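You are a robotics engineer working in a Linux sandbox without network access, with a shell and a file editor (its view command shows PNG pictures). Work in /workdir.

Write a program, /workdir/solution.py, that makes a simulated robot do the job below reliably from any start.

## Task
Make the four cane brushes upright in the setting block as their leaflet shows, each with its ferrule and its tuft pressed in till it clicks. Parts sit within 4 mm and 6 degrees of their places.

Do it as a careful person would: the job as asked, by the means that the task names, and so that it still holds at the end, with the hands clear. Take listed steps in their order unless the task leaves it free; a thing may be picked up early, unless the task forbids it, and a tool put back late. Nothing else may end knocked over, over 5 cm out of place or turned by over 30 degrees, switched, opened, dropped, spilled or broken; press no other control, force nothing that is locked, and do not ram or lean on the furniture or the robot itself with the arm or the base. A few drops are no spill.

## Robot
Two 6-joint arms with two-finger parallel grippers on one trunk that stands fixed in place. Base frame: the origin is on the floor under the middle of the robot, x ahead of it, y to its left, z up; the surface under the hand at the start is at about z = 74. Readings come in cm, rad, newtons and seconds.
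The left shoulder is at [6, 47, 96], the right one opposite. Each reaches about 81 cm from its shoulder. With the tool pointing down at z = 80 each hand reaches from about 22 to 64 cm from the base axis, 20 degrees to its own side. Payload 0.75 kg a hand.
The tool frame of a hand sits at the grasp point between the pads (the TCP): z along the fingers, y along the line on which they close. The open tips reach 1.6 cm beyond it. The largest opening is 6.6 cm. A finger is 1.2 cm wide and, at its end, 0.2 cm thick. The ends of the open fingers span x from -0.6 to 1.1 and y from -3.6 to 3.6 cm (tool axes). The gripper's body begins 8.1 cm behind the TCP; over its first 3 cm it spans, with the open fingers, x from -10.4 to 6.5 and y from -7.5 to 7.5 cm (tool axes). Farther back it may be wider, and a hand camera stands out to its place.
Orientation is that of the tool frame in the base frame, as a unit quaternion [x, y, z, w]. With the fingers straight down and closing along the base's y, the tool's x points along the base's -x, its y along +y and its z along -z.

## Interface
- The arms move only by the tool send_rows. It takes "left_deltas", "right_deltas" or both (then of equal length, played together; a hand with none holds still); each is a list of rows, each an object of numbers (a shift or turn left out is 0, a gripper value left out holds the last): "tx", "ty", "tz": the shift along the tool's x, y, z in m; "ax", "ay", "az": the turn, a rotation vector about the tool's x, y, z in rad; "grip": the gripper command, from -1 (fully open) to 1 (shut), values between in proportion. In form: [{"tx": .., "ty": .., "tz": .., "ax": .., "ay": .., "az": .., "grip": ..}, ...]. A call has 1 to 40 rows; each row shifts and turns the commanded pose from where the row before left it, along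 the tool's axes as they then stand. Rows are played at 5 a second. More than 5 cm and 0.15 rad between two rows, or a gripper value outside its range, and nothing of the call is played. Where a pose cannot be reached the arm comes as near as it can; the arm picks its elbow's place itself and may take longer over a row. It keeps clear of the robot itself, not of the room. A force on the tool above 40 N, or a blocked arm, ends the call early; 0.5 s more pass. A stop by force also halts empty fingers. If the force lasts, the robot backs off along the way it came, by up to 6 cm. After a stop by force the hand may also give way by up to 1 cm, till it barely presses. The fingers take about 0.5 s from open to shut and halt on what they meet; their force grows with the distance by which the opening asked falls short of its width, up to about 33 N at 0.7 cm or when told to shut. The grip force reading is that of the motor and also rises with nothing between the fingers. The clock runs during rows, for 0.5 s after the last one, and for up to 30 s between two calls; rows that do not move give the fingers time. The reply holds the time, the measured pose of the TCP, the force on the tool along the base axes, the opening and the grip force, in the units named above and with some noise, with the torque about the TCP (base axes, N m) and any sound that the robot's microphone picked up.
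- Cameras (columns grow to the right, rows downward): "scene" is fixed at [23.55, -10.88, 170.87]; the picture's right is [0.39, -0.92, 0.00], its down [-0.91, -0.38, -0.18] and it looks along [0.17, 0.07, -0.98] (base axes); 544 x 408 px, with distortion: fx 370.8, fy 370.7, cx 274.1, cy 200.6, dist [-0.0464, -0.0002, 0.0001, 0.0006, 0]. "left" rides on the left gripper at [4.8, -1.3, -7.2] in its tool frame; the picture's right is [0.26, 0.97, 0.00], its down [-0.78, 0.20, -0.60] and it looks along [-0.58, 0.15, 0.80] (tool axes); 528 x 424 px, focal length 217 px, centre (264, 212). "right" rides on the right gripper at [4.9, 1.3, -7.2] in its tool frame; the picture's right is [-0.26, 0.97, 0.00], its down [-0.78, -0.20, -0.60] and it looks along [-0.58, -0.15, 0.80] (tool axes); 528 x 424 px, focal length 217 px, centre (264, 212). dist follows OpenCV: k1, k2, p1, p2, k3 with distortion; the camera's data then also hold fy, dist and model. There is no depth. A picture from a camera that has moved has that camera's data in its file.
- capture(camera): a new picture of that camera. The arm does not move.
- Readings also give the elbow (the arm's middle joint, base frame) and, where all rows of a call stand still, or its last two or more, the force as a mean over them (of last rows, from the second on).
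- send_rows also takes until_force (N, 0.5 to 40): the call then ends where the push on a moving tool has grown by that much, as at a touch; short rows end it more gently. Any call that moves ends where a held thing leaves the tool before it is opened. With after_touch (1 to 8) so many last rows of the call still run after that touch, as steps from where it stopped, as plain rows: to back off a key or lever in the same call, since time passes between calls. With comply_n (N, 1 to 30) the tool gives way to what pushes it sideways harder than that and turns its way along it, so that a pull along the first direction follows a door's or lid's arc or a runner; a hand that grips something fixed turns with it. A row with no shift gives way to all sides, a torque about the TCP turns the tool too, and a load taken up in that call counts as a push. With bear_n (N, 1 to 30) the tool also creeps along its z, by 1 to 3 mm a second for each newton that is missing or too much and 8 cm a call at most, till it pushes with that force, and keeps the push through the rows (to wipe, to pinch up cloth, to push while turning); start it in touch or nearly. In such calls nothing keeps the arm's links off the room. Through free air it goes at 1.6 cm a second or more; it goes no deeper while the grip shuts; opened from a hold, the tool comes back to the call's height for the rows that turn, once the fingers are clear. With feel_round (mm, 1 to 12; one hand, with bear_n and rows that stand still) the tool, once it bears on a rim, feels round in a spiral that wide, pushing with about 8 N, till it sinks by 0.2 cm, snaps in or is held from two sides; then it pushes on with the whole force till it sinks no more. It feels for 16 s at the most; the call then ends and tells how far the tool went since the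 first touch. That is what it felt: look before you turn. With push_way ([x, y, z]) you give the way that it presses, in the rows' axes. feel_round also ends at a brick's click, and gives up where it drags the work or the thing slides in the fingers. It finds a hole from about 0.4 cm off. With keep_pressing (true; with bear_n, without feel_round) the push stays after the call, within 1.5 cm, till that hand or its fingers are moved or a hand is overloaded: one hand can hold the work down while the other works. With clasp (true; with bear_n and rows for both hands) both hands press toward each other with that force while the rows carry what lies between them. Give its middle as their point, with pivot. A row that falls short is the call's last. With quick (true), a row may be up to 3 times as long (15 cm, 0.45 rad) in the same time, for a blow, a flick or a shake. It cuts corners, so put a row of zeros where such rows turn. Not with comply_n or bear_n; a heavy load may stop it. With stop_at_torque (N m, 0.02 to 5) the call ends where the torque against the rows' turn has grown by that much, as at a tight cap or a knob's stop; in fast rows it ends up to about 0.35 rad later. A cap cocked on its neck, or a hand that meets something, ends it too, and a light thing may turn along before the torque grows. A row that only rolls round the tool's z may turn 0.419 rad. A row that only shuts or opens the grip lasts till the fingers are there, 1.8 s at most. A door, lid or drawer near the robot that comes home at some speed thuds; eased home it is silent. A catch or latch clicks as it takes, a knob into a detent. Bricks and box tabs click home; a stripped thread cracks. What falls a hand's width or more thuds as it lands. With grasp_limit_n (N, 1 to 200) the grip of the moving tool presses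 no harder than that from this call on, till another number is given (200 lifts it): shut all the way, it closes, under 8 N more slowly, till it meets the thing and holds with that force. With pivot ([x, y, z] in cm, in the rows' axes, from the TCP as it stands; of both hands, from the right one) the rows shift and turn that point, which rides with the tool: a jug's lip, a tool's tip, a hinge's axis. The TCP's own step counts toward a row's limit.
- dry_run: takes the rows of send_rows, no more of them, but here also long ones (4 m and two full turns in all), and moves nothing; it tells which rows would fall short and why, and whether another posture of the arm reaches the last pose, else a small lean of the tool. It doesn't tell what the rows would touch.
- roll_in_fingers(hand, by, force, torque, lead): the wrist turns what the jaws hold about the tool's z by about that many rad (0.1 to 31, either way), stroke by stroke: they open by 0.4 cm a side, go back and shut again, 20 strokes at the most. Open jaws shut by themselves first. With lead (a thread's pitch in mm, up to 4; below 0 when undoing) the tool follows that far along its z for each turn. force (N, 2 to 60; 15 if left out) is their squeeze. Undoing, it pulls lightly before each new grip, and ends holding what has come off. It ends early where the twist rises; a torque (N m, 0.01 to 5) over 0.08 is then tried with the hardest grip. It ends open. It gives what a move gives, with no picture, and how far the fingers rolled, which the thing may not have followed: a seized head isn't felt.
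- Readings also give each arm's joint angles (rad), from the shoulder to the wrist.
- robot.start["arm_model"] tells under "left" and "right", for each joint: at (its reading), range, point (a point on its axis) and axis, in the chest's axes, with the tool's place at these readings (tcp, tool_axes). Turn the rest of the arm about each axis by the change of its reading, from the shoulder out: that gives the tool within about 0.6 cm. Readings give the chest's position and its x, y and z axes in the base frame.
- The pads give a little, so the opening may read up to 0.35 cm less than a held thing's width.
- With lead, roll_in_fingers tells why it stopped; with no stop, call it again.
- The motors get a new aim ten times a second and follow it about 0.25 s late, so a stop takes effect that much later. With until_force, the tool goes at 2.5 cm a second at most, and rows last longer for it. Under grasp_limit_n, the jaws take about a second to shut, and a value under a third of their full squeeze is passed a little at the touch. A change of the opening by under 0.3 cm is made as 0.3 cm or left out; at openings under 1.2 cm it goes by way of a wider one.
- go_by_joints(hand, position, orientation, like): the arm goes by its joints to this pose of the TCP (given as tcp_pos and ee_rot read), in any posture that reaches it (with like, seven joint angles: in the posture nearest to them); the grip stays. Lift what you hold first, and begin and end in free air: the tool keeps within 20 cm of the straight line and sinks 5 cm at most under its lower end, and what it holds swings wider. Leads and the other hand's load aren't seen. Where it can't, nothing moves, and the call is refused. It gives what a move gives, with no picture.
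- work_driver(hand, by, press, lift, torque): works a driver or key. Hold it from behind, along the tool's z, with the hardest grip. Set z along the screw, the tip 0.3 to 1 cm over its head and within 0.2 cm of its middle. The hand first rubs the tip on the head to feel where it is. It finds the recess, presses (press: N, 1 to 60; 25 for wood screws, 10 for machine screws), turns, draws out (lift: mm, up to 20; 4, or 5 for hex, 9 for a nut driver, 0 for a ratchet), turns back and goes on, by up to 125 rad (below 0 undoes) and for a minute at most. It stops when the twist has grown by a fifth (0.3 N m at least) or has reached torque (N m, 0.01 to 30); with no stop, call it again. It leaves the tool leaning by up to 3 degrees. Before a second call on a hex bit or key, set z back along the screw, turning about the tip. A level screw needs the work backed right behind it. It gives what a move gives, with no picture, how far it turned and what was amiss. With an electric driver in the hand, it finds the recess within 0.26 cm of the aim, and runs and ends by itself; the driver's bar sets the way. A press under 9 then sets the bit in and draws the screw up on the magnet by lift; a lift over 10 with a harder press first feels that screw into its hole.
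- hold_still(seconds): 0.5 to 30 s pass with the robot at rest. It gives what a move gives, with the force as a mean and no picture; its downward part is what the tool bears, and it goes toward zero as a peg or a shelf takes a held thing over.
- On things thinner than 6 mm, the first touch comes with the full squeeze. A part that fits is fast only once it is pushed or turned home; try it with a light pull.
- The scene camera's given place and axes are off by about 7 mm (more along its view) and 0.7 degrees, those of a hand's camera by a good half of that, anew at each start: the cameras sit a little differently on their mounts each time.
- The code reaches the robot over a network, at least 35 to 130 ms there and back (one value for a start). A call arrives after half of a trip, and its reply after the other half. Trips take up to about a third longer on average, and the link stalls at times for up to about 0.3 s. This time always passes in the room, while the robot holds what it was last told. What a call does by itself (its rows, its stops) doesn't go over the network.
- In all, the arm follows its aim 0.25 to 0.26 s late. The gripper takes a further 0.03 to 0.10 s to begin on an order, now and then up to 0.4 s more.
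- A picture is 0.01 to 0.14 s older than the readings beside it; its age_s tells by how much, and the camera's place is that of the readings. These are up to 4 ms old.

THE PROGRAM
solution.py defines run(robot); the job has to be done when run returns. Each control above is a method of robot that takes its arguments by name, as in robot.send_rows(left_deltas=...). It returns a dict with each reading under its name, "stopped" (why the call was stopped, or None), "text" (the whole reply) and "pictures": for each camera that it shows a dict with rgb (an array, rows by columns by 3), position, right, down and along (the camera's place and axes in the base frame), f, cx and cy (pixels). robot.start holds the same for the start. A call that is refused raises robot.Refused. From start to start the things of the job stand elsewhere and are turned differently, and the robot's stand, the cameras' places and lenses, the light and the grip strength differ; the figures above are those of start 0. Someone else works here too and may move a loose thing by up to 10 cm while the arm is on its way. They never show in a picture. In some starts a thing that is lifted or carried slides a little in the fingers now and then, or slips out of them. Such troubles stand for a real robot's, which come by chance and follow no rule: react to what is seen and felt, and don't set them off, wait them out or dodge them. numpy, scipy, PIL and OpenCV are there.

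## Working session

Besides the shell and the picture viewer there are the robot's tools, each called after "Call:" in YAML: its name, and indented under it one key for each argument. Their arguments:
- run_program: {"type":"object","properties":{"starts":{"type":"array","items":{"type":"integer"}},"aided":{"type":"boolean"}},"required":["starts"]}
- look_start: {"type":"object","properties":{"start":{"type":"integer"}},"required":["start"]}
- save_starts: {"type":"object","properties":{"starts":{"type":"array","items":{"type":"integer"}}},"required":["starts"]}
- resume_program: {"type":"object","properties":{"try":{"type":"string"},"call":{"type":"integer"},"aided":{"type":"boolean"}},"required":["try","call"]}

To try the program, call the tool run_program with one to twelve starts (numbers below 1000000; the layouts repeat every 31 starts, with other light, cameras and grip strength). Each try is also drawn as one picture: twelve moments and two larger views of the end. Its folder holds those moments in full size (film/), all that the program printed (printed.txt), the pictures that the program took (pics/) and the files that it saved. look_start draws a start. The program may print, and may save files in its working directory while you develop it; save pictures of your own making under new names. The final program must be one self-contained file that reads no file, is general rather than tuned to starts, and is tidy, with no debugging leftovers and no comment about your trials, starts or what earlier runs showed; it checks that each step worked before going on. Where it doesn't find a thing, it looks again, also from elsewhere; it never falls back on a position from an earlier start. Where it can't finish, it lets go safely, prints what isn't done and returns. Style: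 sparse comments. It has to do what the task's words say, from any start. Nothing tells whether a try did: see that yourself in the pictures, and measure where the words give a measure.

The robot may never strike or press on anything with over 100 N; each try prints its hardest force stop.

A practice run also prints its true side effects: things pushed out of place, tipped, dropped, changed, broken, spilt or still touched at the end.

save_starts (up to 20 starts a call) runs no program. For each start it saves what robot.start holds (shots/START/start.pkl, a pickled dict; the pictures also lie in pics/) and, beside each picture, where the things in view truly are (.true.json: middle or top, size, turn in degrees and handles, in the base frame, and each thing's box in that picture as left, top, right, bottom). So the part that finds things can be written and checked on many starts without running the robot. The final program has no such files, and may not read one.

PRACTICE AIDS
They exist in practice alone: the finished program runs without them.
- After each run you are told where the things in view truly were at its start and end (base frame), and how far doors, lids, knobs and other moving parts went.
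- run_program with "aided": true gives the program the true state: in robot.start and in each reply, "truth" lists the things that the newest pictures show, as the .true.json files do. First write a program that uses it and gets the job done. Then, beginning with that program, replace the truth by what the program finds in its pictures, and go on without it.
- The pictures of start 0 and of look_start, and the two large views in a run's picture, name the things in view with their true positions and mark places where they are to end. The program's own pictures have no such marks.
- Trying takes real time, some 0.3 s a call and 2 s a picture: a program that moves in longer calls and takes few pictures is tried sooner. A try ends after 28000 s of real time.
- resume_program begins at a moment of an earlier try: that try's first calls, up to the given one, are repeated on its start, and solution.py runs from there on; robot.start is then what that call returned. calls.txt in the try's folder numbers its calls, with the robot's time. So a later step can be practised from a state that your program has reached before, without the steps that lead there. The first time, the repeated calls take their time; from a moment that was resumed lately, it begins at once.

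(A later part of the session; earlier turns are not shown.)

Call:
run_program:
  starts: [3,9,19,10,13,30,4,6,8,16,25,0]
  aided: true

```text
start 3: the program ran to its end; ended at 310 s after 229 calls; force stops 0; side effects: none; picture: runs/027_start3/film.png
truly, at the start (base frame, cm): red-bound cane middle [48.9, 14.6, 75.5], turned -143.0 degrees; copper ferrule middle [52.4, -1.0, 74.9], turned -54.0 degrees; blue-bound cane middle [41.5, 9.1, 75.5], turned -143.0 degrees; copper ferrule middle [53.5, -11.1, 74.9], turned -127.0 degrees; black-bound cane middle [52.6, 17.3, 75.5], turned -143.0 degrees; copper ferrule middle [44.4, -12.3, 74.9], turned -88.0 degrees; white-bound cane middle [45.2, 11.8, 75.5], turned -143.0 degrees; copper ferrule middle [42.6, -6.1, 74.9], turned -118.0 degrees; flax tuft middle [61.8, -34.2, 79.0], turned -111.0 degrees; iris leaf tuft middle [52.1, -30.5, 79.0], turned -111.0 degrees; pine needle tuft middle [66.6, -36.1, 79.0], turned -111.0 degrees; coconut fibre tuft middle [56.9, -32.3, 79.0], turned -111.0 degrees; tuft holder middle [59.4, -33.3, 75.1], turned -111.0 degrees; black thumb nut middle [45.2, -46.1, 74.8], turned -90.0 degrees; black thumb nut middle [45.2, -51.5, 74.8], turned -90.0 degrees; black thumb nut middle [50.8, -51.5, 74.8], turned -90.0 degrees
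truly, at the end (base frame, cm): red-bound cane middle [48.9, 14.6, 75.5], turned -143.0 degrees; copper ferrule middle [52.4, -1.0, 74.9], turned -54.0 degrees; blue-bound cane middle [41.5, 9.1, 75.5], turned -143.0 degrees; copper ferrule middle [53.5, -11.1, 74.9], turned -127.0 degrees; black-bound cane middle [60.7, -11.0, 79.7], turned -127.0 degrees; copper ferrule middle [44.4, -12.3, 74.9], turned -88.0 degrees; white-bound cane middle [45.2, 11.8, 75.5], turned -143.0 degrees; copper ferrule middle [42.6, -6.1, 74.9], turned -118.0 degrees; flax tuft middle [61.8, -34.2, 79.0], turned -111.0 degrees; iris leaf tuft middle [52.1, -30.5, 79.0], turned -111.0 degrees; pine needle tuft middle [66.6, -36.1, 79.0], turned -111.0 degrees; coconut fibre tuft middle [56.9, -32.3, 79.0], turned -111.0 degrees; black thumb nut middle [45.2, -46.1, 74.8], turned -90.0 degrees; cane rest middle [46.8, 13.1, 74.6], turned -53.0 degrees; black thumb nut middle [50.8, -46.1, 74.8], turned -90.0 degrees; black thumb nut middle [45.2, -51.5, 74.8], turned -90.0 degrees
CRASH ValueError('min() iterable argument is empty')

start 9: the program ran to its end; ended at 317 s after 240 calls; force stops 0; side effects: cane coir is still touched; picture: runs/027_start9/film.png
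truly, at the start (base frame, cm): red-bound cane middle [52.6, 15.4, 75.5], turned 158.0 degrees; copper ferrule middle [53.5, -0.1, 74.9], turned -82.0 degrees; blue-bound cane middle [44.1, 19.0, 75.5], turned 158.0 degrees; copper ferrule middle [50.4, -6.7, 74.9], turned -111.0 degrees; black-bound cane middle [56.8, 13.7, 75.5], turned 158.0 degrees; copper ferrule middle [53.5, -16.8, 74.9], turned -91.0 degrees; white-bound cane middle [48.4, 17.2, 75.5], turned 158.0 degrees; copper ferrule middle [47.2, -13.7, 74.9], turned -94.0 degrees; flax tuft middle [57.0, -30.0, 79.0], turned -94.0 degrees; iris leaf tuft middle [46.7, -29.2, 79.0], turned -94.0 degrees; pine needle tuft middle [62.2, -30.3, 79.0], turned -94.0 degrees; coconut fibre tuft middle [51.8, -29.6, 79.0], turned -94.0 degrees; cane rest middle [50.3, 16.4, 74.6], turned -113.0 degrees; tuft holder middle [54.4, -29.8, 75.1], turned -94.0 degrees; black thumb nut middle [45.2, -46.1, 74.8], turned -90.0 degrees; black thumb nut middle [50.8, -46.1, 74.8], turned -90.0 degrees
truly, at the end (base frame, cm): red-bound cane middle [52.5, 15.5, 75.6], turned 158.0 degrees; copper ferrule middle [53.5, -0.1, 74.9], turned -82.0 degrees; blue-bound cane middle [44.1, 19.1, 75.6], turned 158.0 degrees; copper ferrule middle [50.4, -6.7, 74.9], turned -111.0 degrees; black-bound cane middle [56.8, 13.7, 75.6], turned 158.0 degrees; copper ferrule middle [53.5, -16.8, 74.9], turned -91.0 degrees; white-bound cane middle [60.5, -17.0, 84.4], turned -118.0 degrees; copper ferrule middle [47.2, -13.7, 74.9], turned -94.0 degrees; flax tuft middle [57.0, -30.0, 79.0], turned -94.0 degrees; iris leaf tuft middle [46.7, -29.2, 79.0], turned -94.0 degrees; pine needle tuft middle [62.2, -30.3, 79.0], turned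 -94.0 degrees; coconut fibre tuft middle [51.8, -29.6, 79.0], turned -94.0 degrees; tuft holder middle [54.4, -29.8, 75.1], turned -94.0 degrees; cane brush leaflet middle [78.7, -11.8, 87.3], turned -94.0 degrees; cane rest middle [50.2, 16.5, 74.6], turned -113.0 degrees; black thumb nut middle [50.8, -46.1, 74.8], turned -90.0 degrees
CRASH Trouble('the white cane does not go in')

start 19: the program ran to its end; ended at 380 s after 290 calls; force stops 0; side effects: cane flax is still touched; picture: runs/027_start19/film.png
truly, at the start (base frame, cm): red-bound cane middle [54.4, 16.3, 75.5], turned -178.0 degrees; copper ferrule middle [47.0, 5.5, 74.9], turned -94.0 degrees; blue-bound cane middle [45.2, 16.1, 75.5], turned -178.0 degrees; copper ferrule middle [51.3, -3.5, 74.9], turned -79.0 degrees; black-bound cane middle [59.0, 16.5, 75.5], turned -178.0 degrees; copper ferrule middle [46.8, -2.1, 74.9], turned -79.0 degrees; white-bound cane middle [49.8, 16.2, 75.5], turned -178.0 degrees; copper ferrule middle [53.5, -11.2, 74.9], turned -128.0 degrees; flax tuft middle [55.2, -31.7, 79.0], turned -121.0 degrees; iris leaf tuft middle [46.2, -26.4, 79.0], turned -121.0 degrees; pine needle tuft middle [59.6, -34.4, 79.0], turned -121.0 degrees; coconut fibre tuft middle [50.7, -29.0, 79.0], turned -121.0 degrees; tuft holder middle [52.9, -30.4, 75.1], turned -121.0 degrees; black thumb nut middle [45.2, -46.1, 74.8], turned -90.0 degrees; black thumb nut middle [50.8, -46.1, 74.8], turned -90.0 degrees; cane rest middle [51.9, 16.3, 74.6], turned -88.0 degrees
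truly, at the end (base frame, cm): red-bound cane middle [60.3, 0.8, 85.3], turned -163.0 degrees; copper ferrule middle [47.0, 5.5, 74.9], turned -94.0 degrees; blue-bound cane middle [45.2, 16.1, 75.5], turned -178.0 degrees; copper ferrule middle [51.3, -3.5, 74.9], turned -79.0 degrees; black-bound cane middle [59.0, 16.5, 75.5], turned -178.0 degrees; copper ferrule middle [46.8, -2.1, 74.9], turned -79.0 degrees; white-bound cane middle [49.8, 16.2, 75.5], turned -178.0 degrees; copper ferrule middle [53.5, -11.2, 74.9], turned -128.0 degrees; flax tuft middle [55.2, -31.7, 79.0], turned -121.0 degrees; iris leaf tuft middle [46.2, -26.4, 79.0], turned -121.0 degrees; pine needle tuft middle [59.6, -34.4, 79.0], turned -121.0 degrees; coconut fibre tuft middle [50.7, -29.0, 79.0], turned -121.0 degrees; cane rest middle [51.9, 16.3, 74.6], turned -88.0 degrees; cane brush leaflet middle [82.7, -20.6, 87.3], turned -85.0 degrees; tuft holder middle [52.9, -30.4, 75.1], turned -121.0 degrees
CRASH Trouble('the red cane does not go in')

start 10: the program ran to its end; ended at 181 s after 117 calls; force stops 0; side effects: none; picture: runs/027_start10/film.png
truly, at the start (base frame, cm): red-bound cane middle [55.1, 15.7, 75.5], turned -144.0 degrees; copper ferrule middle [49.1, 1.3, 74.9], turned -123.0 degrees; blue-bound cane middle [47.5, 10.5, 75.5], turned -144.0 degrees; copper ferrule middle [44.9, -6.8, 74.9], turned -97.0 degrees; black-bound cane middle [58.9, 18.3, 75.5], turned -144.0 degrees; copper ferrule middle [49.7, -3.0, 74.9], turned -95.0 degrees; white-bound cane middle [51.3, 13.1, 75.5], turned -144.0 degrees; copper ferrule middle [44.9, -11.9, 74.9], turned -105.0 degrees; flax tuft middle [46.8, -29.9, 79.0], turned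 -102.0 degrees; iris leaf tuft middle [36.6, -27.7, 79.0], turned -102.0 degrees; pine needle tuft middle [51.8, -31.0, 79.0], turned -102.0 degrees; coconut fibre tuft middle [41.7, -28.8, 79.0], turned -102.0 degrees; tuft holder middle [44.2, -29.4, 75.1], turned -102.0 degrees; cane rest middle [53.0, 14.3, 74.6], turned -55.0 degrees; black thumb nut middle [45.2, -46.1, 74.8], turned -90.0 degrees
truly, at the end (base frame, cm): red-bound cane middle [60.7, 1.0, 79.7], turned -141.0 degrees; copper ferrule middle [49.1, 1.3, 74.9], turned -123.0 degrees; blue-bound cane middle [47.5, 10.5, 75.5], turned -144.0 degrees; copper ferrule middle [44.9, -6.8, 74.9], turned -97.0 degrees; black-bound cane middle [58.9, 18.3, 75.5], turned -144.0 degrees; copper ferrule middle [49.7, -3.0, 74.9], turned -95.0 degrees; white-bound cane middle [51.3, 13.1, 75.5], turned -144.0 degrees; copper ferrule middle [44.9, -11.9, 74.9], turned -105.0 degrees; flax tuft middle [46.8, -29.9, 79.0], turned -102.0 degrees; iris leaf tuft middle [36.6, -27.7, 79.0], turned -102.0 degrees; pine needle tuft middle [51.8, -31.0, 79.0], turned -102.0 degrees; coconut fibre tuft middle [41.7, -28.8, 79.0], turned -102.0 degrees; tuft holder middle [44.2, -29.4, 75.1], turned -102.0 degrees; black thumb nut middle [45.2, -46.1, 74.8], turned -90.0 degrees; black thumb nut middle [50.8, -46.1, 74.8], turned -90.0 degrees; black thumb nut middle [45.2, -51.5, 74.8], turned -90.0 degrees
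CRASH ValueError('min() iterable argument is empty')

start 13: the program ran to its end; ended at 361 s after 277 calls; force stops 0; side effects: cane iris is still touched; picture: runs/027_start13/film.png
truly, at the start (base frame, cm): red-bound cane middle [56.1, 20.3, 75.5], turned -160.0 degrees; copper ferrule middle [54.0, -7.1, 74.9], turned -60.0 degrees; blue-bound cane middle [47.4, 17.3, 75.5], turned -160.0 degrees; copper ferrule middle [45.8, 1.0, 74.9], turned -89.0 degrees; black-bound cane middle [60.5, 21.8, 75.5], turned -160.0 degrees; copper ferrule middle [46.6, -4.0, 74.9], turned -122.0 degrees; white-bound cane middle [51.8, 18.8, 75.5], turned -160.0 degrees; copper ferrule middle [46.1, -12.3, 74.9], turned -81.0 degrees; flax tuft middle [55.6, -25.2, 79.0], turned -88.0 degrees; iris leaf tuft middle [45.2, -25.6, 79.0], turned -88.0 degrees; pine needle tuft middle [60.8, -25.1, 79.0], turned -88.0 degrees; coconut fibre tuft middle [50.4, -25.4, 79.0], turned -88.0 degrees; tuft holder middle [53.0, -25.3, 75.1], turned -88.0 degrees; cane rest middle [53.7, 19.5, 74.6], turned -71.0 degrees; black thumb nut middle [45.2, -46.1, 74.8], turned -90.0 degrees
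truly, at the end (base frame, cm): red-bound cane middle [56.1, 20.3, 75.5], turned -160.0 degrees; copper ferrule middle [54.0, -7.1, 74.9], turned -60.0 degrees; blue-bound cane middle [60.6, -5.0, 84.6], turned -134.0 degrees; copper ferrule middle [45.8, 1.0, 74.9], turned -89.0 degrees; black-bound cane middle [60.5, 21.8, 75.5], turned -160.0 degrees; copper ferrule middle [46.6, -4.0, 74.9], turned -122.0 degrees; white-bound cane middle [51.8, 18.8, 75.5], turned -160.0 degrees; copper ferrule middle [46.1, -12.3, 74.9], turned -81.0 degrees; flax tuft middle [55.6, -25.2, 79.0], turned -88.0 degrees; iris leaf tuft middle [45.2, -25.6, 79.0], turned -88.0 degrees; pine needle tuft middle [60.8, -25.1, 79.0], turned -88.0 degrees; coconut fibre tuft middle [50.4, -25.4, 79.0], turned -88.0 degrees; cane brush leaflet middle [77.9, -11.0, 87.3], turned -90.0 degrees; cane rest middle [53.7, 19.5, 74.6], turned -71.0 degrees; tuft holder middle [53.0, -25.3, 75.1], turned -88.0 degrees; black thumb nut middle [50.8, -46.1, 74.8], turned -90.0 degrees
CRASH Trouble('the blue cane does not go in')

start 30: the program ran to its end; ended at 166 s after 106 calls; force stops 0; side effects: none; picture: runs/027_start30/film.png
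truly, at the start (base frame, cm): red-bound cane middle [47.8, 12.9, 75.5], turned -176.0 degrees; copper ferrule middle [52.5, 2.0, 74.9], turned -102.0 degrees; blue-bound cane middle [38.6, 12.4, 75.5], turned -176.0 degrees; copper ferrule middle [47.8, -5.1, 74.9], turned -68.0 degrees; black-bound cane middle [52.4, 13.1, 75.5], turned -176.0 degrees; copper ferrule middle [53.1, -7.7, 74.9], turned -115.0 degrees; white-bound cane middle [43.2, 12.6, 75.5], turned -176.0 degrees; copper ferrule middle [41.6, -10.8, 74.9], turned -99.0 degrees; flax tuft middle [60.1, -33.5, 79.0], turned -114.0 degrees; iris leaf tuft middle [50.6, -29.3, 79.0], turned -114.0 degrees; pine needle tuft middle [64.8, -35.6, 79.0], turned -114.0 degrees; coconut fibre tuft middle [55.3, -31.4, 79.0], turned -114.0 degrees; cane rest middle [45.3, 12.7, 74.6], turned -87.0 degrees
truly, at the end (base frame, cm): red-bound cane middle [47.8, 12.9, 75.6], turned -176.0 degrees; copper ferrule middle [52.5, 2.0, 74.9], turned -102.0 degrees; blue-bound cane middle [38.6, 12.4, 75.6], turned -176.0 degrees; copper ferrule middle [47.8, -5.1, 74.9], turned -68.0 degrees; black-bound cane middle [60.7, -11.0, 79.7], turned -102.0 degrees; copper ferrule middle [53.1, -7.7, 74.9], turned -115.0 degrees; white-bound cane middle [43.2, 12.6, 75.6], turned -176.0 degrees; copper ferrule middle [41.6, -10.8, 74.9], turned -99.0 degrees; flax tuft middle [60.1, -33.5, 79.0], turned -114.0 degrees; iris leaf tuft middle [50.6, -29.3, 79.0], turned -114.0 degrees; pine needle tuft middle [64.8, -35.6, 79.0], turned -114.0 degrees; coconut fibre tuft middle [55.3, -31.4, 79.0], turned -114.0 degrees; black thumb nut middle [45.2, -46.1, 74.8], turned -90.0 degrees; cane rest middle [45.3, 12.8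, 74.6], turned -87.0 degrees; black thumb nut middle [50.8, -46.1, 74.8], turned -90.0 degrees; tuft holder middle [57.7, -32.4, 75.1], turned -114.0 degrees
CRASH ValueError('min() iterable argument is empty')

start 4: the program ran to its end; ended at 250 s after 180 calls; force stops 0; side effects: none; picture: runs/027_start4/film.png
truly, at the start (base frame, cm): red-bound cane middle [53.6, 15.1, 75.5], turned 176.0 degrees; copper ferrule middle [43.3, -4.4, 74.9], turned -77.0 degrees; blue-bound cane middle [44.4, 15.8, 75.5], turned 176.0 degrees; copper ferrule middle [51.9, -11.6, 74.9], turned -111.0 degrees; black-bound cane middle [58.2, 14.7, 75.5], turned 176.0 degrees; copper ferrule middle [48.4, -7.5, 74.9], turned -87.0 degrees; white-bound cane middle [49.0, 15.4, 75.5], turned 176.0 degrees; copper ferrule middle [42.4, -11.8, 74.9], turned -110.0 degrees; flax tuft middle [51.4, -26.5, 79.0], turned -107.0 degrees; iris leaf tuft middle [41.4, -23.5, 79.0], turned -107.0 degrees; pine needle tuft middle [56.4, -28.0, 79.0], turned -107.0 degrees; coconut fibre tuft middle [46.4, -25.0, 79.0], turned -107.0 degrees; tuft holder middle [48.9, -25.7, 75.1], turned -107.0 degrees; black thumb nut middle [45.2, -46.1, 74.8], turned -90.0 degrees; black thumb nut middle [50.8, -46.1, 74.8], turned -90.0 degrees; cane rest middle [51.1, 15.3, 74.6], turned -95.0 degrees
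truly, at the end (base frame, cm): red-bound cane middle [53.7, 15.0, 75.6], turned 177.0 degrees; copper ferrule middle [43.3, -4.4, 74.9], turned -77.0 degrees; blue-bound cane middle [44.5, 15.8, 75.5], turned 176.0 degrees; copper ferrule middle [51.9, -11.6, 74.9], turned -111.0 degrees; black-bound cane middle [60.7, -11.0, 79.7], turned -128.0 degrees; copper ferrule middle [48.4, -7.5, 74.9], turned -87.0 degrees; white-bound cane middle [49.1, 15.4, 75.5], turned 176.0 degrees; copper ferrule middle [42.4, -11.8, 74.9], turned -110.0 degrees; flax tuft middle [51.4, -26.5, 79.0], turned -107.0 degrees; iris leaf tuft middle [41.4, -23.5, 79.0], turned -107.0 degrees; pine needle tuft middle [56.4, -28.0, 79.0], turned -107.0 degrees; coconut fibre tuft middle [46.4, -25.0, 79.0], turned -107.0 degrees; tuft holder middle [48.9, -25.7, 75.1], turned -107.0 degrees; black thumb nut middle [45.2, -46.1, 74.8], turned -90.0 degrees; black thumb nut middle [50.8, -46.1, 74.8], turned -90.0 degrees; cane rest middle [51.2, 15.3, 74.6], turned -95.0 degrees
CRASH ValueError('min() iterable argument is empty')

start 6: the program ran to its end; ended at 183 s after 126 calls; force stops 0; side effects: none; picture: runs/027_start6/film.png
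truly, at the start (base frame, cm): red-bound cane middle [57.0, 19.3, 75.5], turned -173.0 degrees; copper ferrule middle [52.1, 3.7, 74.9], turned -123.0 degrees; blue-bound cane middle [47.9, 18.3, 75.5], turned -173.0 degrees; copper ferrule middle [50.6, -3.1, 74.9], turned -70.0 degrees; black-bound cane middle [61.6, 19.9, 75.5], turned -173.0 degrees; copper ferrule middle [43.5, -11.9, 74.9], turned -94.0 degrees; white-bound cane middle [52.4, 18.8, 75.5], turned -173.0 degrees; copper ferrule middle [44.2, -3.4, 74.9], turned -84.0 degrees; flax tuft middle [44.8, -26.5, 79.0], turned -110.0 degrees; iris leaf tuft middle [35.1, -22.9, 79.0], turned -110.0 degrees; pine needle tuft middle [49.7, -28.3, 79.0], turned -110.0 degrees; coconut fibre tuft middle [39.9, -24.7, 79.0], turned -110.0 degrees; cane rest middle [54.5, 19.1, 74.6], turned -83.0 degrees; tuft holder middle [42.4, -25.6, 75.1], turned -110.0 degrees
truly, at the end (base frame, cm): red-bound cane middle [56.9, 19.4, 75.5], turned -173.0 degrees; copper ferrule middle [52.1, 3.7, 74.9], turned -123.0 degrees; blue-bound cane middle [47.8, 18.3, 75.5], turned -173.0 degrees; copper ferrule middle [50.6, -3.1, 74.9], turned -70.0 degrees; black-bound cane middle [61.5, 19.9, 75.5], turned -173.0 degrees; copper ferrule middle [43.5, -11.9, 74.9], turned -94.0 degrees; white-bound cane middle [60.7, -17.0, 79.7], turned -164.0 degrees; copper ferrule middle [44.2, -3.4, 74.9], turned -84.0 degrees; flax tuft middle [44.8, -26.5, 79.0], turned -110.0 degrees; iris leaf tuft middle [35.1, -22.9, 79.0], turned -110.0 degrees; pine needle tuft middle [49.7, -28.3, 79.0], turned -110.0 degrees; coconut fibre tuft middle [39.9, -24.7, 79.0], turned -110.0 degrees; tuft holder middle [42.4, -25.6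, 75.1], turned -110.0 degrees; black thumb nut middle [45.2, -46.1, 74.8], turned -90.0 degrees; black thumb nut middle [50.8, -46.1, 74.8], turned -90.0 degrees; cane rest middle [54.5, 19.1, 74.6], turned -83.0 degrees
CRASH ValueError('min() iterable argument is empty')

start 8: the program ran to its end; ended at 221 s after 154 calls; force stops 0; side effects: none; picture: runs/027_start8/film.png
truly, at the start (base frame, cm): red-bound cane middle [50.2, 13.9, 75.5], turned 158.0 degrees; copper ferrule middle [45.5, 3.1, 74.9], turned -62.0 degrees; blue-bound cane middle [41.7, 17.6, 75.5], turned 158.0 degrees; copper ferrule middle [45.0, -1.0, 74.9], turned -60.0 degrees; black-bound cane middle [54.4, 12.1, 75.5], turned 158.0 degrees; copper ferrule middle [52.1, -10.4, 74.9], turned -114.0 degrees; white-bound cane middle [45.9, 15.8, 75.5], turned 158.0 degrees; copper ferrule middle [45.1, -8.4, 74.9], turned -54.0 degrees; flax tuft middle [65.2, -35.9, 79.0], turned -111.0 degrees; iris leaf tuft middle [55.5, -32.1, 79.0], turned -111.0 degrees; pine needle tuft middle [70.1, -37.7, 79.0], turned -111.0 degrees; coconut fibre tuft middle [60.4, -34.0, 79.0], turned -111.0 degrees; cane rest middle [47.8, 14.9, 74.6], turned -113.0 degrees
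truly, at the end (base frame, cm): red-bound cane middle [60.7, 1.0, 79.7], turned -143.0 degrees; copper ferrule middle [45.5, 3.1, 74.9], turned -62.0 degrees; blue-bound cane middle [41.6, 17.6, 75.6], turned 158.0 degrees; copper ferrule middle [45.0, -1.0, 74.9], turned -60.0 degrees; black-bound cane middle [54.3, 12.2, 75.6], turned 158.0 degrees; copper ferrule middle [52.1, -10.4, 74.9], turned -114.0 degrees; white-bound cane middle [45.8, 15.8, 75.6], turned 158.0 degrees; copper ferrule middle [45.1, -8.4, 74.9], turned -54.0 degrees; flax tuft middle [65.2, -35.9, 79.0], turned -111.0 degrees; iris leaf tuft middle [55.5, -32.1, 79.0], turned -111.0 degrees; pine needle tuft middle [70.1, -37.7, 79.0], turned -111.0 degrees; coconut fibre tuft middle [60.4, -34.0, 79.0], turned -111.0 degrees; black thumb nut middle [45.2, -46.1, 74.8], turned -90.0 degrees; cane rest middle [47.7, 15.0, 74.6], turned -113.0 degrees; black thumb nut middle [50.8, -46.1, 74.8], turned -90.0 degrees; black thumb nut middle [45.2, -51.5, 74.8], turned -90.0 degrees
CRASH ValueError('min() iterable argument is empty')

start 16: the program ran to its end; ended at 3 s after 3 calls; force stops 0; side effects: none; picture: runs/027_start16/film.png
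truly, at the start (base frame, cm): red-bound cane middle [45.8, 15.0, 75.5], turned -144.0 degrees; copper ferrule middle [43.3, 0.0, 74.9], turned -73.0 degrees; blue-bound cane middle [38.3, 9.7, 75.5], turned -144.0 degrees; copper ferrule middle [48.6, -5.9, 74.9], turned -98.0 degrees; black-bound cane middle [49.5, 17.7, 75.5], turned -144.0 degrees; copper ferrule middle [50.7, -0.9, 74.9], turned -59.0 degrees; white-bound cane middle [42.0, 12.3, 75.5], turned -144.0 degrees; copper ferrule middle [42.4, -9.1, 74.9], turned -73.0 degrees; flax tuft middle [45.5, -27.4, 79.0], turned -63.0 degrees; iris leaf tuft middle [36.2, -32.1, 79.0], turned -63.0 degrees; pine needle tuft middle [50.1, -25.1, 79.0], turned -63.0 degrees; coconut fibre tuft middle [40.8, -29.8, 79.0], turned -63.0 degrees; cane rest middle [43.7, 13.6, 74.6], turned -55.0 degrees; tuft holder middle [43.2, -28.6, 75.1], turned -63.0 degrees; black thumb nut middle [45.2, -46.1, 74.8], turned -90.0 degrees; black thumb nut middle [50.8, -46.1, 74.8], turned -90.0 degrees
truly, at the end (base frame, cm): red-bound cane middle [45.8, 15.0, 75.5], turned -144.0 degrees; copper ferrule middle [43.3, 0.0, 74.9], turned -73.0 degrees; blue-bound cane middle [38.3, 9.7, 75.5], turned -144.0 degrees; copper ferrule middle [48.6, -5.9, 74.9], turned -98.0 degrees; black-bound cane middle [49.5, 17.7, 75.5], turned -144.0 degrees; copper ferrule middle [50.7, -0.9, 74.9], turned -59.0 degrees; white-bound cane middle [42.0, 12.3, 75.5], turned -144.0 degrees; copper ferrule middle [42.4, -9.1, 74.9], turned -73.0 degrees; flax tuft middle [45.5, -27.4, 79.0], turned -63.0 degrees; iris leaf tuft middle [36.2, -32.1, 79.0], turned -63.0 degrees; pine needle tuft middle [50.1, -25.1, 79.0], turned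 -63.0 degrees; coconut fibre tuft middle [40.8, -29.8, 79.0], turned -63.0 degrees; tuft holder middle [43.2, -28.6, 75.1], turned -63.0 degrees; black thumb nut middle [45.2, -46.1, 74.8], turned -90.0 degrees; black thumb nut middle [50.8, -46.1, 74.8], turned -90.0 degrees; black thumb nut middle [45.2, -51.5, 74.8], turned -90.0 degrees
CRASH ValueError('matmul: Input operand 0 does not have enough dimensions (has 0, gufunc core with signature (n?,k),(k,m?)->(n?,m?) requires 1)')

start 25: the program ran to its end; ended at 261 s after 191 calls; force stops 0; side effects: none; picture: runs/027_start25/film.png
truly, at the start (base frame, cm): red-bound cane middle [55.3, 14.9, 75.5], turned 162.0 degrees; copper ferrule middle [49.3, 3.7, 74.9], turned -77.0 degrees; blue-bound cane middle [46.6, 17.8, 75.5], turned 162.0 degrees; copper ferrule middle [48.5, -4.9, 74.9], turned -69.0 degrees; black-bound cane middle [59.7, 13.4, 75.5], turned 162.0 degrees; copper ferrule middle [49.4, -21.1, 74.9], turned -64.0 degrees; white-bound cane middle [51.0, 16.3, 75.5], turned 162.0 degrees; copper ferrule middle [47.2, -16.4, 74.9], turned -58.0 degrees; flax tuft middle [52.3, -32.0, 79.0], turned -63.0 degrees; iris leaf tuft middle [43.1, -36.7, 79.0], turned -63.0 degrees; pine needle tuft middle [57.0, -29.6, 79.0], turned -63.0 degrees; coconut fibre tuft middle [47.7, -34.3, 79.0], turned -63.0 degrees; cane rest middle [53.0, 15.7, 74.6], turned -108.0 degrees; tuft holder middle [50.0, -33.1, 75.1], turned -63.0 degrees
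truly, at the end (base frame, cm): red-bound cane middle [55.2, 15.0, 75.6], turned 163.0 degrees; copper ferrule middle [49.3, 3.7, 74.9], turned -77.0 degrees; blue-bound cane middle [60.7, -5.0, 79.7], turned -147.0 degrees; copper ferrule middle [48.5, -4.9, 74.9], turned -69.0 degrees; black-bound cane middle [59.5, 13.6, 75.6], turned 163.0 degrees; copper ferrule middle [49.4, -21.1, 74.9], turned -64.0 degrees; white-bound cane middle [50.8, 16.5, 75.6], turned 163.0 degrees; copper ferrule middle [47.2, -16.4, 74.9], turned -58.0 degrees; flax tuft middle [52.3, -32.0, 79.0], turned -63.0 degrees; iris leaf tuft middle [43.1, -36.7, 79.0], turned -63.0 degrees; pine needle tuft middle [57.0, -29.6, 79.0], turned -63.0 degrees; coconut fibre tuft middle [47.7, -34.3, 79.0], turned -63.0 degrees; tuft holder middle [50.0, -33.1, 75.1], turned -63.0 degrees; black thumb nut middle [45.2, -46.1, 74.8], turned -90.0 degrees; black thumb nut middle [50.8, -46.1, 74.8], turned -90.0 degrees; black thumb nut middle [45.2, -51.5, 74.8], turned -90.0 degrees
CRASH ValueError('min() iterable argument is empty')

start 0: the program ran to its end; ended at 328 s after 242 calls; force stops 0; side effects: cane coir is still touched; picture: runs/027_start0/film.png
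truly, at the start (base frame, cm): red-bound cane middle [51.4, 13.9, 75.5], turned 145.0 degrees; copper ferrule middle [52.4, -6.7, 74.9], turned -75.0 degrees; blue-bound cane middle [44.0, 19.2, 75.5], turned 145.0 degrees; copper ferrule middle [43.3, -9.8, 74.9], turned -88.0 degrees; black-bound cane middle [55.1, 11.2, 75.5], turned 145.0 degrees; copper ferrule middle [44.7, -3.7, 74.9], turned -127.0 degrees; white-bound cane middle [47.7, 16.5, 75.5], turned 145.0 degrees; copper ferrule middle [51.6, -20.6, 74.9], turned -80.0 degrees; flax tuft middle [48.3, -30.7, 79.0], turned -106.0 degrees; iris leaf tuft middle [38.4, -27.7, 79.0], turned -106.0 degrees; pine needle tuft middle [53.3, -32.1, 79.0], turned -106.0 degrees; coconut fibre tuft middle [43.3, -29.2, 79.0], turned -106.0 degrees; cane rest middle [49.4, 15.3, 74.6], turned -126.0 degrees; tuft holder middle [45.8, -29.9, 75.1], turned -106.0 degrees; black thumb nut middle [45.2, -46.1, 74.8], turned -90.0 degrees; black thumb nut middle [50.8, -46.1, 74.8], turned -90.0 degrees
truly, at the end (base frame, cm): red-bound cane middle [51.3, 14.0, 75.6], turned 145.0 degrees; copper ferrule middle [52.4, -6.7, 74.9], turned -75.0 degrees; blue-bound cane middle [43.8, 19.4, 75.6], turned 145.0 degrees; copper ferrule middle [43.3, -9.8, 74.9], turned -88.0 degrees; black-bound cane middle [55.0, 11.3, 75.6], turned 145.0 degrees; copper ferrule middle [44.7, -3.7, 74.9], turned -127.0 degrees; white-bound cane middle [60.6, -17.0, 84.5], turned -168.0 degrees; copper ferrule middle [51.6, -20.6, 74.9], turned -80.0 degrees; flax tuft middle [48.3, -30.7, 79.0], turned -106.0 degrees; iris leaf tuft middle [38.4, -27.7, 79.0], turned -106.0 degrees; pine needle tuft middle [53.3, -32.1, 79.0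], turned -106.0 degrees; coconut fibre tuft middle [43.3, -29.2, 79.0], turned -106.0 degrees; cane brush leaflet middle [76.6, -1.4, 87.3], turned -93.0 degrees; tuft holder middle [45.8, -29.9, 75.1], turned -106.0 degrees; cane rest middle [49.2, 15.5, 74.6], turned -126.0 degrees; black thumb nut middle [50.8, -46.1, 74.8], turned -90.0 degrees
CRASH Trouble('the white cane does not go in')
```

```bash
cd /workdir; head -3 runs/027_start16/dbg.txt | cut -c1-200; for s in 9 19 13 3; do echo S$s; grep -E "place|ENTRY|beside|socket" runs/027_start$s/dbg.txt | cut -c8-200 | head -13; done; grep -E "plans" runs/027_start{3,10}/dbg.txt | cut -c1-250
```

```text
   2.8 #3 find block [0.27 0.21 0.25 0.24 0.27 0.28 0.21 0.29] 85.0299182132562
   2.8 #3 Traceback (most recent call last):
  File "solution.py", line 1346, in run
S9
#65 place 0.5305502135242418 -0.26736095555276795 [ 0.59  0.81  1.09 -0.38  0.85  0.76]
#74   socket 0.84 0.84 [-0.01 -0.03  0.04] ERR own [-0.11  0.05 -0.22]
#78   socket 0.85 0.85 [-0.02 -0.03  0.05] ERR own [ 0.08 -0.01 -0.19]
#79   beside 0.85 0.54 n 27 slide 0.05 [-0.1  -0.   -0.05] ERR two [ 0.1  -0.01 -0.23] tilt [ 61.04 -17.47  80.02]/[ 0.3 -0.1 89.7]
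#82   socket 0.84 0.87 [-0.02 -0.    0.04] ERR own [ 0.12  0.04 -0.27]
#83   beside 0.80 0.48 n 25 slide -0.30 [-0.1  -0.02 -0.02] ERR two [-0.02  0.06 -0.  ] tilt [ 60.97 -16.92  78.14]/[ 1.4  0.1 88.6]
#90   socket 0.85 0.90 [ 0.   -0.    0.03] ERR own [-0.08  0.06 -0.01]
#91   beside 0.82 0.56 n 28 slide -0.00 [-0. -0. -0.] ERR two [-0.08  0.06 -0.01] tilt [ 60.91 -17.6   79.56]/[ 0.1  0.1 89.9]
#94   socket 0.84 0.86 [-0.02  0.    0.03] ERR own [-0.11  0.03  0.26]
#95   beside 0.82 0.40 n 21 slide 0.37 [-0.01  0.03 -0.05] ERR two [-0.03  0.01 -0.06] tilt [ 61.3  -16.71  77.7 ]/[ 0.7  0.1 89.3]
#101 ENTRY cane 0 [ 0. -0.  0.] 16,9,34/20 15,12,67/17 15,12,96/14 14,13,124/11 D -0.35 2.3  <[61.0, -17.0, 81.9] -119 0> <[61.0, -17.0, 81.9] -119 0>
#105   socket 0.88 0.88 [-0.01 -0.01  0.01] ERR own [-0.07  0.07 -0.2 ]
#109   socket 0.88 0.91 [-0.    0.    0.01] ERR own [ 0.03 -0.02 -0.2 ]
S19
#66 place 1.8224714023713608 24.01922104184152 [ 0.8   1.05  0.81 -0.56  0.53  0.79]
#75   socket 0.86 0.86 [-0.06  0.06 -0.  ] ERR own [ 0.14  0.04 -0.  ]
#79   socket 0.84 0.87 [-0.04  0.09 -0.01] ERR own [0.01 0.03 0.05]
#80   beside 0.74 0.52 n 25 slide 0.09 [0.04 0.   0.03] ERR two [ 0.07  0.05 -0.02] tilt [59.35  0.48 79.15]/[-1.4 -1.2 88.2]
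#83   socket 0.78 0.76 [-0.09  0.08  0.  ] ERR own [0.06 0.01 0.01]
#84   beside 0.74 0.48 n 25 slide 0.04 [ 0.04 -0.    0.03] ERR two [ 0.09  0.02 -0.02] tilt [59.34  0.83 77.85]/[-1.5 -1.5 87.9]
#90 ENTRY cane 0 [0. 0. 0.] -9,10,-7/-8 -1,23,30/17 0,23,60/16 0,23,90/16 D -0.01 3.5  <[60.5, 1.2, 81.9] -160 2> <[60.5, 1.2, 81.9] -160 2>
#94   socket 0.89 0.89 [-0.04  0.06  0.  ] ERR own [0.12 0.   0.04]
#98   socket 0.83 0.81 [-0.02  0.08 -0.03] ERR own [ 0.06 -0.04  0.07]
#99   beside 0.72 0.53 n 26 slide 0.10 [ 0.08 -0.    0.05] ERR two [ 0.13 -0.01 -0.01] tilt [59.49  0.3  79.33]/[-1.9 -0.9 87.9]
#102   socket 0.77 0.81 [-0.08  0.06  0.01] ERR own [0.09 0.07 0.04]
#103   beside 0.72 0.53 n 28 slide 0.07 [0.01 0.   0.  ] ERR two [ 0.14 -0.02 -0.11] tilt [59.34  0.95 77.58]/[-1.6 -0.6 88.3]
#110   socket 0.77 0.84 [-0.05  0.07  0.01] ERR own [ 0.04  0.03 -0.02]
S13
#66 place 0.5537119351698128 15.693551636288893 [ 0.76  0.94  0.95 -0.6   0.63  0.81]
#75   socket 0.81 0.81 [ 0.05 -0.05  0.02] ERR own [ 0.36  0.01 -0.57]
#79   socket 0.79 0.80 [-0.   -0.01  0.01] ERR own [ 0.3  -0.04 -0.38]
#80   beside 0.76 0.65 n 33 slide -0.47 [-0.08 -0.02  0.  ] ERR two [ 0.03 -0.09 -0.  ] tilt [60.27 -5.01 80.03]/[ 1.1 -0.1 88.9]
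#83   socket 0.80 0.81 [-0.    0.    0.01] ERR own [-0.03  0.02 -0.07]
#84   beside 0.74 0.56 n 30 slide -0.04 [ 0.01 -0.    0.01] ERR two [-0.05  0.02 -0.04] tilt [60.65 -4.13 77.52]/[ 1.4 -0.5 88.5]
#90 ENTRY cane 0 [0. 0. 0.] 7,8,30/0 7,9,65/13 16,11,92/11 20,15,126/14 D -0.36 2.3  <[61.0, -4.9, 82.3] -134 1> <[61.0, -4.9, 82.3] -134 1>
#94   socket 0.81 0.82 [ 0.   -0.01 -0.03] ERR own [-0.12  0.03 -0.03]
#98   socket 0.80 0.84 [-0.   -0.02 -0.01] ERR own [ 0.31  0.02 -0.54]
#99   beside 0.76 0.55 n 28 slide -0.56 [-0.06 -0.03  0.02] ERR two [-0.01 -0.03 -0.09] tilt [60.8  -4.79 79.66]/[-0.   0.1 89.9]
#102   socket 0.76 0.81 [-0.02  0.01  0.  ] ERR own [ 0.09  0.05 -0.24]
#103   beside 0.73 0.56 n 30 slide -0.33 [-0.09 -0.   -0.04] ERR two [-0.02  0.02  0.01] tilt [60.59 -4.11 77.86]/[ 1.1 -0.3 88.8]
#110   socket 0.77 0.82 [ 0.01 -0.02 -0.  ] ERR own [ 0.34 -0.04 -0.5 ]
S3
#64 place 0.3741454458096948 8.639490161353837 [ 0.68  0.84  1.08 -0.46  0.7   0.8 ]
#74   socket 0.76 0.76 [-0.02  0.01  0.02] ERR own [-0.06 -0.    0.02]
#78   socket 0.73 0.84 [0.   0.   0.02] ERR own [-0.08  0.01  0.01]
#79   beside 0.76 0.64 n 34 slide -0.01 [ 0.01 -0.    0.01] ERR two [-0.08  0.01  0.01] tilt [ 59.7  -11.12  79.55]/[ 0.2 -0.1 89.7]
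#82   socket 0.70 0.80 [-0.01  0.01 -0.01] ERR own [-0.02  0.03  0.01]
#83   beside 0.75 0.48 n 26 slide -0.04 [-0.07  0.   -0.04] ERR two [-0.04  0.03  0.04] tilt [ 59.83 -10.61  77.84]/[ 0.5 -0.2 89.5]
#90   socket 0.71 0.82 [-0.01  0.01 -0.  ] ERR own [-0.04 -0.02 -0.04]
#91   beside 0.75 0.68 n 36 slide -0.01 [ 0.04 -0.    0.02] ERR two [-0.14 -0.02 -0.03] tilt [ 59.59 -11.15  79.38]/[ 0.  -0.4 89.6]
#94   socket 0.76 0.79 [-0.01 -0.01  0.01] ERR own [-0.14  0.05 -0.01]
#95   beside 0.73 0.48 n 26 slide -0.04 [-0. -0.  0.] ERR two [-0.16 -0.05  0.03] tilt [ 59.85 -10.75  77.67]/[ 0.5 -0.2 89.4]
#101 ENTRY cane 0 [0. 0. 0.] 5,5,11/6 22,8,31/9 24,9,61/9 24,17,96/14 D -0.07 1.6  <[60.9, -10.8, 82.0] -128 0> <[60.9, -10.8, 82.0] -128 0>
#105   socket 0.82 0.81 [ 0.    0.03 -0.  ] ERR own [-0.16 -0.    0.15]
#109   socket 0.77 0.85 [-0. -0.  0.] ERR own [-0.12  0.    0.  ]
runs/027_start3/dbg.txt:  49.3 #29 plans [(1.5, 25), (0.6, 30), (0.5, 35), (0.5, 40), (0.6, 45), (0.7, 50), (0.8, 55), (0.8, 60), (0.7, 65), (0.7, 70), (0.9, 75), (1.4, 80), (3.1, 85), (5.8, 90)]
runs/027_start3/dbg.txt: 310.2 #229 plans []
runs/027_start3/dbg.txt:    _, pitch, grip = min(plans, key=lambda p: p[0])
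runs/027_start10/dbg.txt:  48.6 #29 plans [(4.1, 40), (1.9, 45), (1.8, 50), (1.9, 55), (1.9, 60), (2.1, 65), (2.1, 70), (2.4, 75), (4.1, 80), (14.4, 85)]
runs/027_start10/dbg.txt: 181.1 #117 plans []
runs/027_start10/dbg.txt:    _, pitch, grip = min(plans, key=lambda p: p[0])
```

```bash
cd /workdir; for s in 13 9; do grep -E "held|part|gap" runs/027_start$s/dbg.txt | cut -c8-190 | sed -n '9,26p'; echo; done; python3 dev/show.py 027_start13 75 79 83 -s 1.6 -c 3 -k 170,120,360,400
```

```text
#54   part blue cane sup 0.40 n 23 [0.79 0.66] [-1.3 -1.2  0.   0.   0.5 -0.3] [44.11  2.69 83.92]/[-2.2  2.9 86.4] <[43.8, 1.7, 89.2] -70 3>
#58   part blue cane sup 0.36 n 52 [0.58 1.  ] [ 0.3 -1.2  0.  -0.1 -0.1 -0.2] [44.04  2.67 83.96]/[-2.1  0.3 87.8] <[43.8, 1.7, 89.2] -70 3>
#61   part blue cane sup 0.37 n 87 [0.52 1.  ] [ 0.2 -1.2  0.  -0.1 -0.3  0. ] [44.03  2.59 84.08]/[-2.3  0.4 87.7] <[43.8, 1.7, 89.2] -70 3>
#63 gap 1.77 6.934499478143964
#66   held blue cane sup 0.56 n 46 [0.49 0.94] [5.2  0.01 6.05] [43.96  2.5  83.91]/[-2.4  2.  86.9] <[43.7, 1.6, 89.0] -70 3>
#66   held blue cane sup 0.55 n 46 [0.5  0.94] [5.21 0.02 6.04] [43.95  2.49 83.91]/[-2.1  2.6 86.6] <[43.7, 1.6, 89.0] -70 3>
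#75   held blue cane sup 0.40 n 34 [0.37 0.97] [ 5.23 -0.17  6.68] [60.74 -5.53 81.35]/[-1.1  0.6 88.7] <[60.2, -6.5, 87.0] -134 1>
#75   held blue cane sup 0.42 n 36 [0.38 0.97] [ 5.24 -0.19  6.8 ] [60.82 -5.52 81.26]/[-1.1  0.7 88.7] <[60.2, -6.5, 87.0] -134 1>
#79   held blue cane sup 0.34 n 30 [0.36 0.97] [ 5.22 -0.15  6.49] [60.54 -4.65 79.83]/[-0.  -0.2 89.8] <[60.2, -5.7, 85.3] -134 2>
#79   held blue cane sup 0.33 n 29 [0.36 0.97] [ 5.23 -0.15  6.49] [60.53 -4.66 79.82]/[ 0.7 -0.1 89.3] <[60.2, -5.7, 85.3] -134 2>
#83   held blue cane sup 0.35 n 29 [0.29 0.97] [5.23 0.01 6.01] [60.64 -4.05 77.53]/[ 0.7 -0.7 89. ] <[60.7, -5.2, 82.7] -134 2>
#83   held blue cane sup 0.39 n 33 [0.29 0.97] [5.25 0.01 5.9 ] [60.55 -4.08 77.6 ]/[ 3.2 -0.2 86.8] <[60.7, -5.2, 82.7] -134 2>
#94   held blue cane sup 0.36 n 30 [0.31 0.97] [ 5.21 -0.02  6.02] [60.34 -5.44 81.84]/[-0.3  0.3 89.6] <[60.4, -6.5, 87.0] -134 1>
#94   held blue cane sup 0.38 n 32 [0.37 0.97] [ 5.22 -0.19  6.76] [60.87 -5.46 81.29]/[-1.8  0.7 88.1] <[60.4, -6.5, 87.0] -134 1>
#98   held blue cane sup 0.33 n 29 [0.35 0.97] [ 5.25 -0.16  6.65] [61.11 -4.44 79.36]/[-0.7  0.1 89.2] <[60.7, -5.5, 85.0] -134 1>
#98   held blue cane sup 0.34 n 29 [0.36 0.97] [ 5.27 -0.17  6.74] [61.15 -4.43 79.27]/[-0.5  0.2 89.5] <[60.7, -5.5, 85.0] -134 1>
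#102   held blue cane sup 0.32 n 27 [0.31 0.97] [ 5.24 -0.02  6.29] [60.85 -3.9  77.76]/[-0.4 -0.8 89.1] <[60.7, -5.1, 83.1] -134 1>
#102   held blue cane sup 0.38 n 32 [0.31 0.97] [ 5.24 -0.01  5.97] [60.63 -3.96 77.99]/[ 1.9 -0.3 88.1] <[60.7, -5.1, 83.1] -134 1>

#53   part white cane sup 0.37 n 33 [0.46 1.  ] [-0.9 -0.2  0.   0.5  0.1  0.7] [44.43  2.11 84.44]/[-0.5  1.8 88.1] <[43.8, 1.8, 89.2] -71 1>
#57   part white cane sup 0.34 n 61 [0.39 1.  ] [-0.6 -0.5  0.   0.3 -0.1  0.6] [44.43  2.09 84.38]/[-1.1  1.3 88.3] <[43.8, 1.8, 89.2] -71 1>
#60   part white cane sup 0.35 n 95 [0.38 1.  ] [-0.5 -0.7  0.   0.4 -0.   0.1] [44.51  2.14 84.14]/[-1.3  1.1 88.3] <[43.8, 1.8, 89.2] -71 2>
#62 gap 1.78 7.027521956646918
#65   held white cane sup 0.29 n 24 [0.3  0.94] [ 3.79 -0.02  7.14] [44.45  2.13 83.96]/[-1.3  1.2 88.2] <[43.7, 1.8, 89.0] -71 1>
#65   held white cane sup 0.25 n 20 [0.33 0.91] [ 3.49 -0.06  8.52] [45.14  2.76 82.89]/[-9.7 -7.  78. ] <[43.7, 1.8, 89.0] -71 1>
#74   held white cane sup 0.30 n 25 [0.45 0.91] [3.78 0.02 7.39] [ 60.46 -18.56  81.42]/[-1.2  0.1 88.8] <[59.9, -18.9, 86.7] -119 1>
#74   held white cane sup 0.41 n 34 [0.32 0.88] [3.82 0.05 6.35] [ 59.93 -18.51  82.32]/[ 3.8 -0.3 86.1] <[59.9, -18.9, 86.7] -119 1>
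#78   held white cane sup 0.25 n 20 [0.29 0.94] [ 3.82 -0.08  7.43] [ 61.1  -17.4   80.16]/[ 0.3 -0.1 89.7] <[60.5, -17.7, 85.4] -119 1>
#78   held white cane sup 0.27 n 22 [0.33 0.91] [3.77 0.02 7.34] [ 61.1  -17.3   80.27]/[-2.7 -0.5 87.3] <[60.5, -17.7, 85.4] -119 1>
#82   held white cane sup 0.26 n 22 [0.24 0.91] [3.79 0.04 7.48] [ 61.17 -16.79  77.97]/[-0.  -0.6 89.4] <[60.5, -17.2, 83.3] -119 1>
#82   held white cane sup 0.37 n 28 [0.21 0.88] [3.71 0.01 8.4 ] [ 61.68 -16.81  77.2 ]/[-9.4 -0.1 80.6] <[60.5, -17.2, 83.3] -119 1>
#90   held white cane sup 0.33 n 26 [0.34 0.94] [3.8  0.03 7.14] [ 60.88 -17.52  79.61]/[ 0.2 -0.  89.8] <[60.4, -17.9, 84.7] -119 0>
#90   held white cane sup 0.31 n 25 [0.31 0.91] [3.77 0.04 7.34] [ 61.01 -17.52  79.45]/[-3.2  0.1 86.8] <[60.4, -17.9, 84.7] -119 0>
#94   held white cane sup 0.27 n 22 [0.23 0.94] [3.81 0.04 6.83] [ 61.17 -16.84  77.99]/[ 0.8  0.  89.2] <[60.8, -17.2, 82.8] -119 0>
#94   held white cane sup 0.28 n 23 [0.25 0.91] [3.82 0.05 6.5 ] [ 61.01 -16.82  78.27]/[ 2.9 -0.2 87.1] <[60.8, -17.2, 82.8] -119 0>
#105   held white cane sup 0.31 n 26 [0.38 0.91] [3.77 0.03 7.41] [ 60.47 -18.33  81.22]/[-2.   0.2 88. ] <[59.8, -18.7, 86.5] -119 0>
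#105   held white cane sup 0.32 n 26 [0.36 0.94] [3.74 0.03 7.64] [ 60.61 -18.33  81.04]/[-4.7  0.3 85.3] <[59.8, -18.7, 86.5] -119 0>
```

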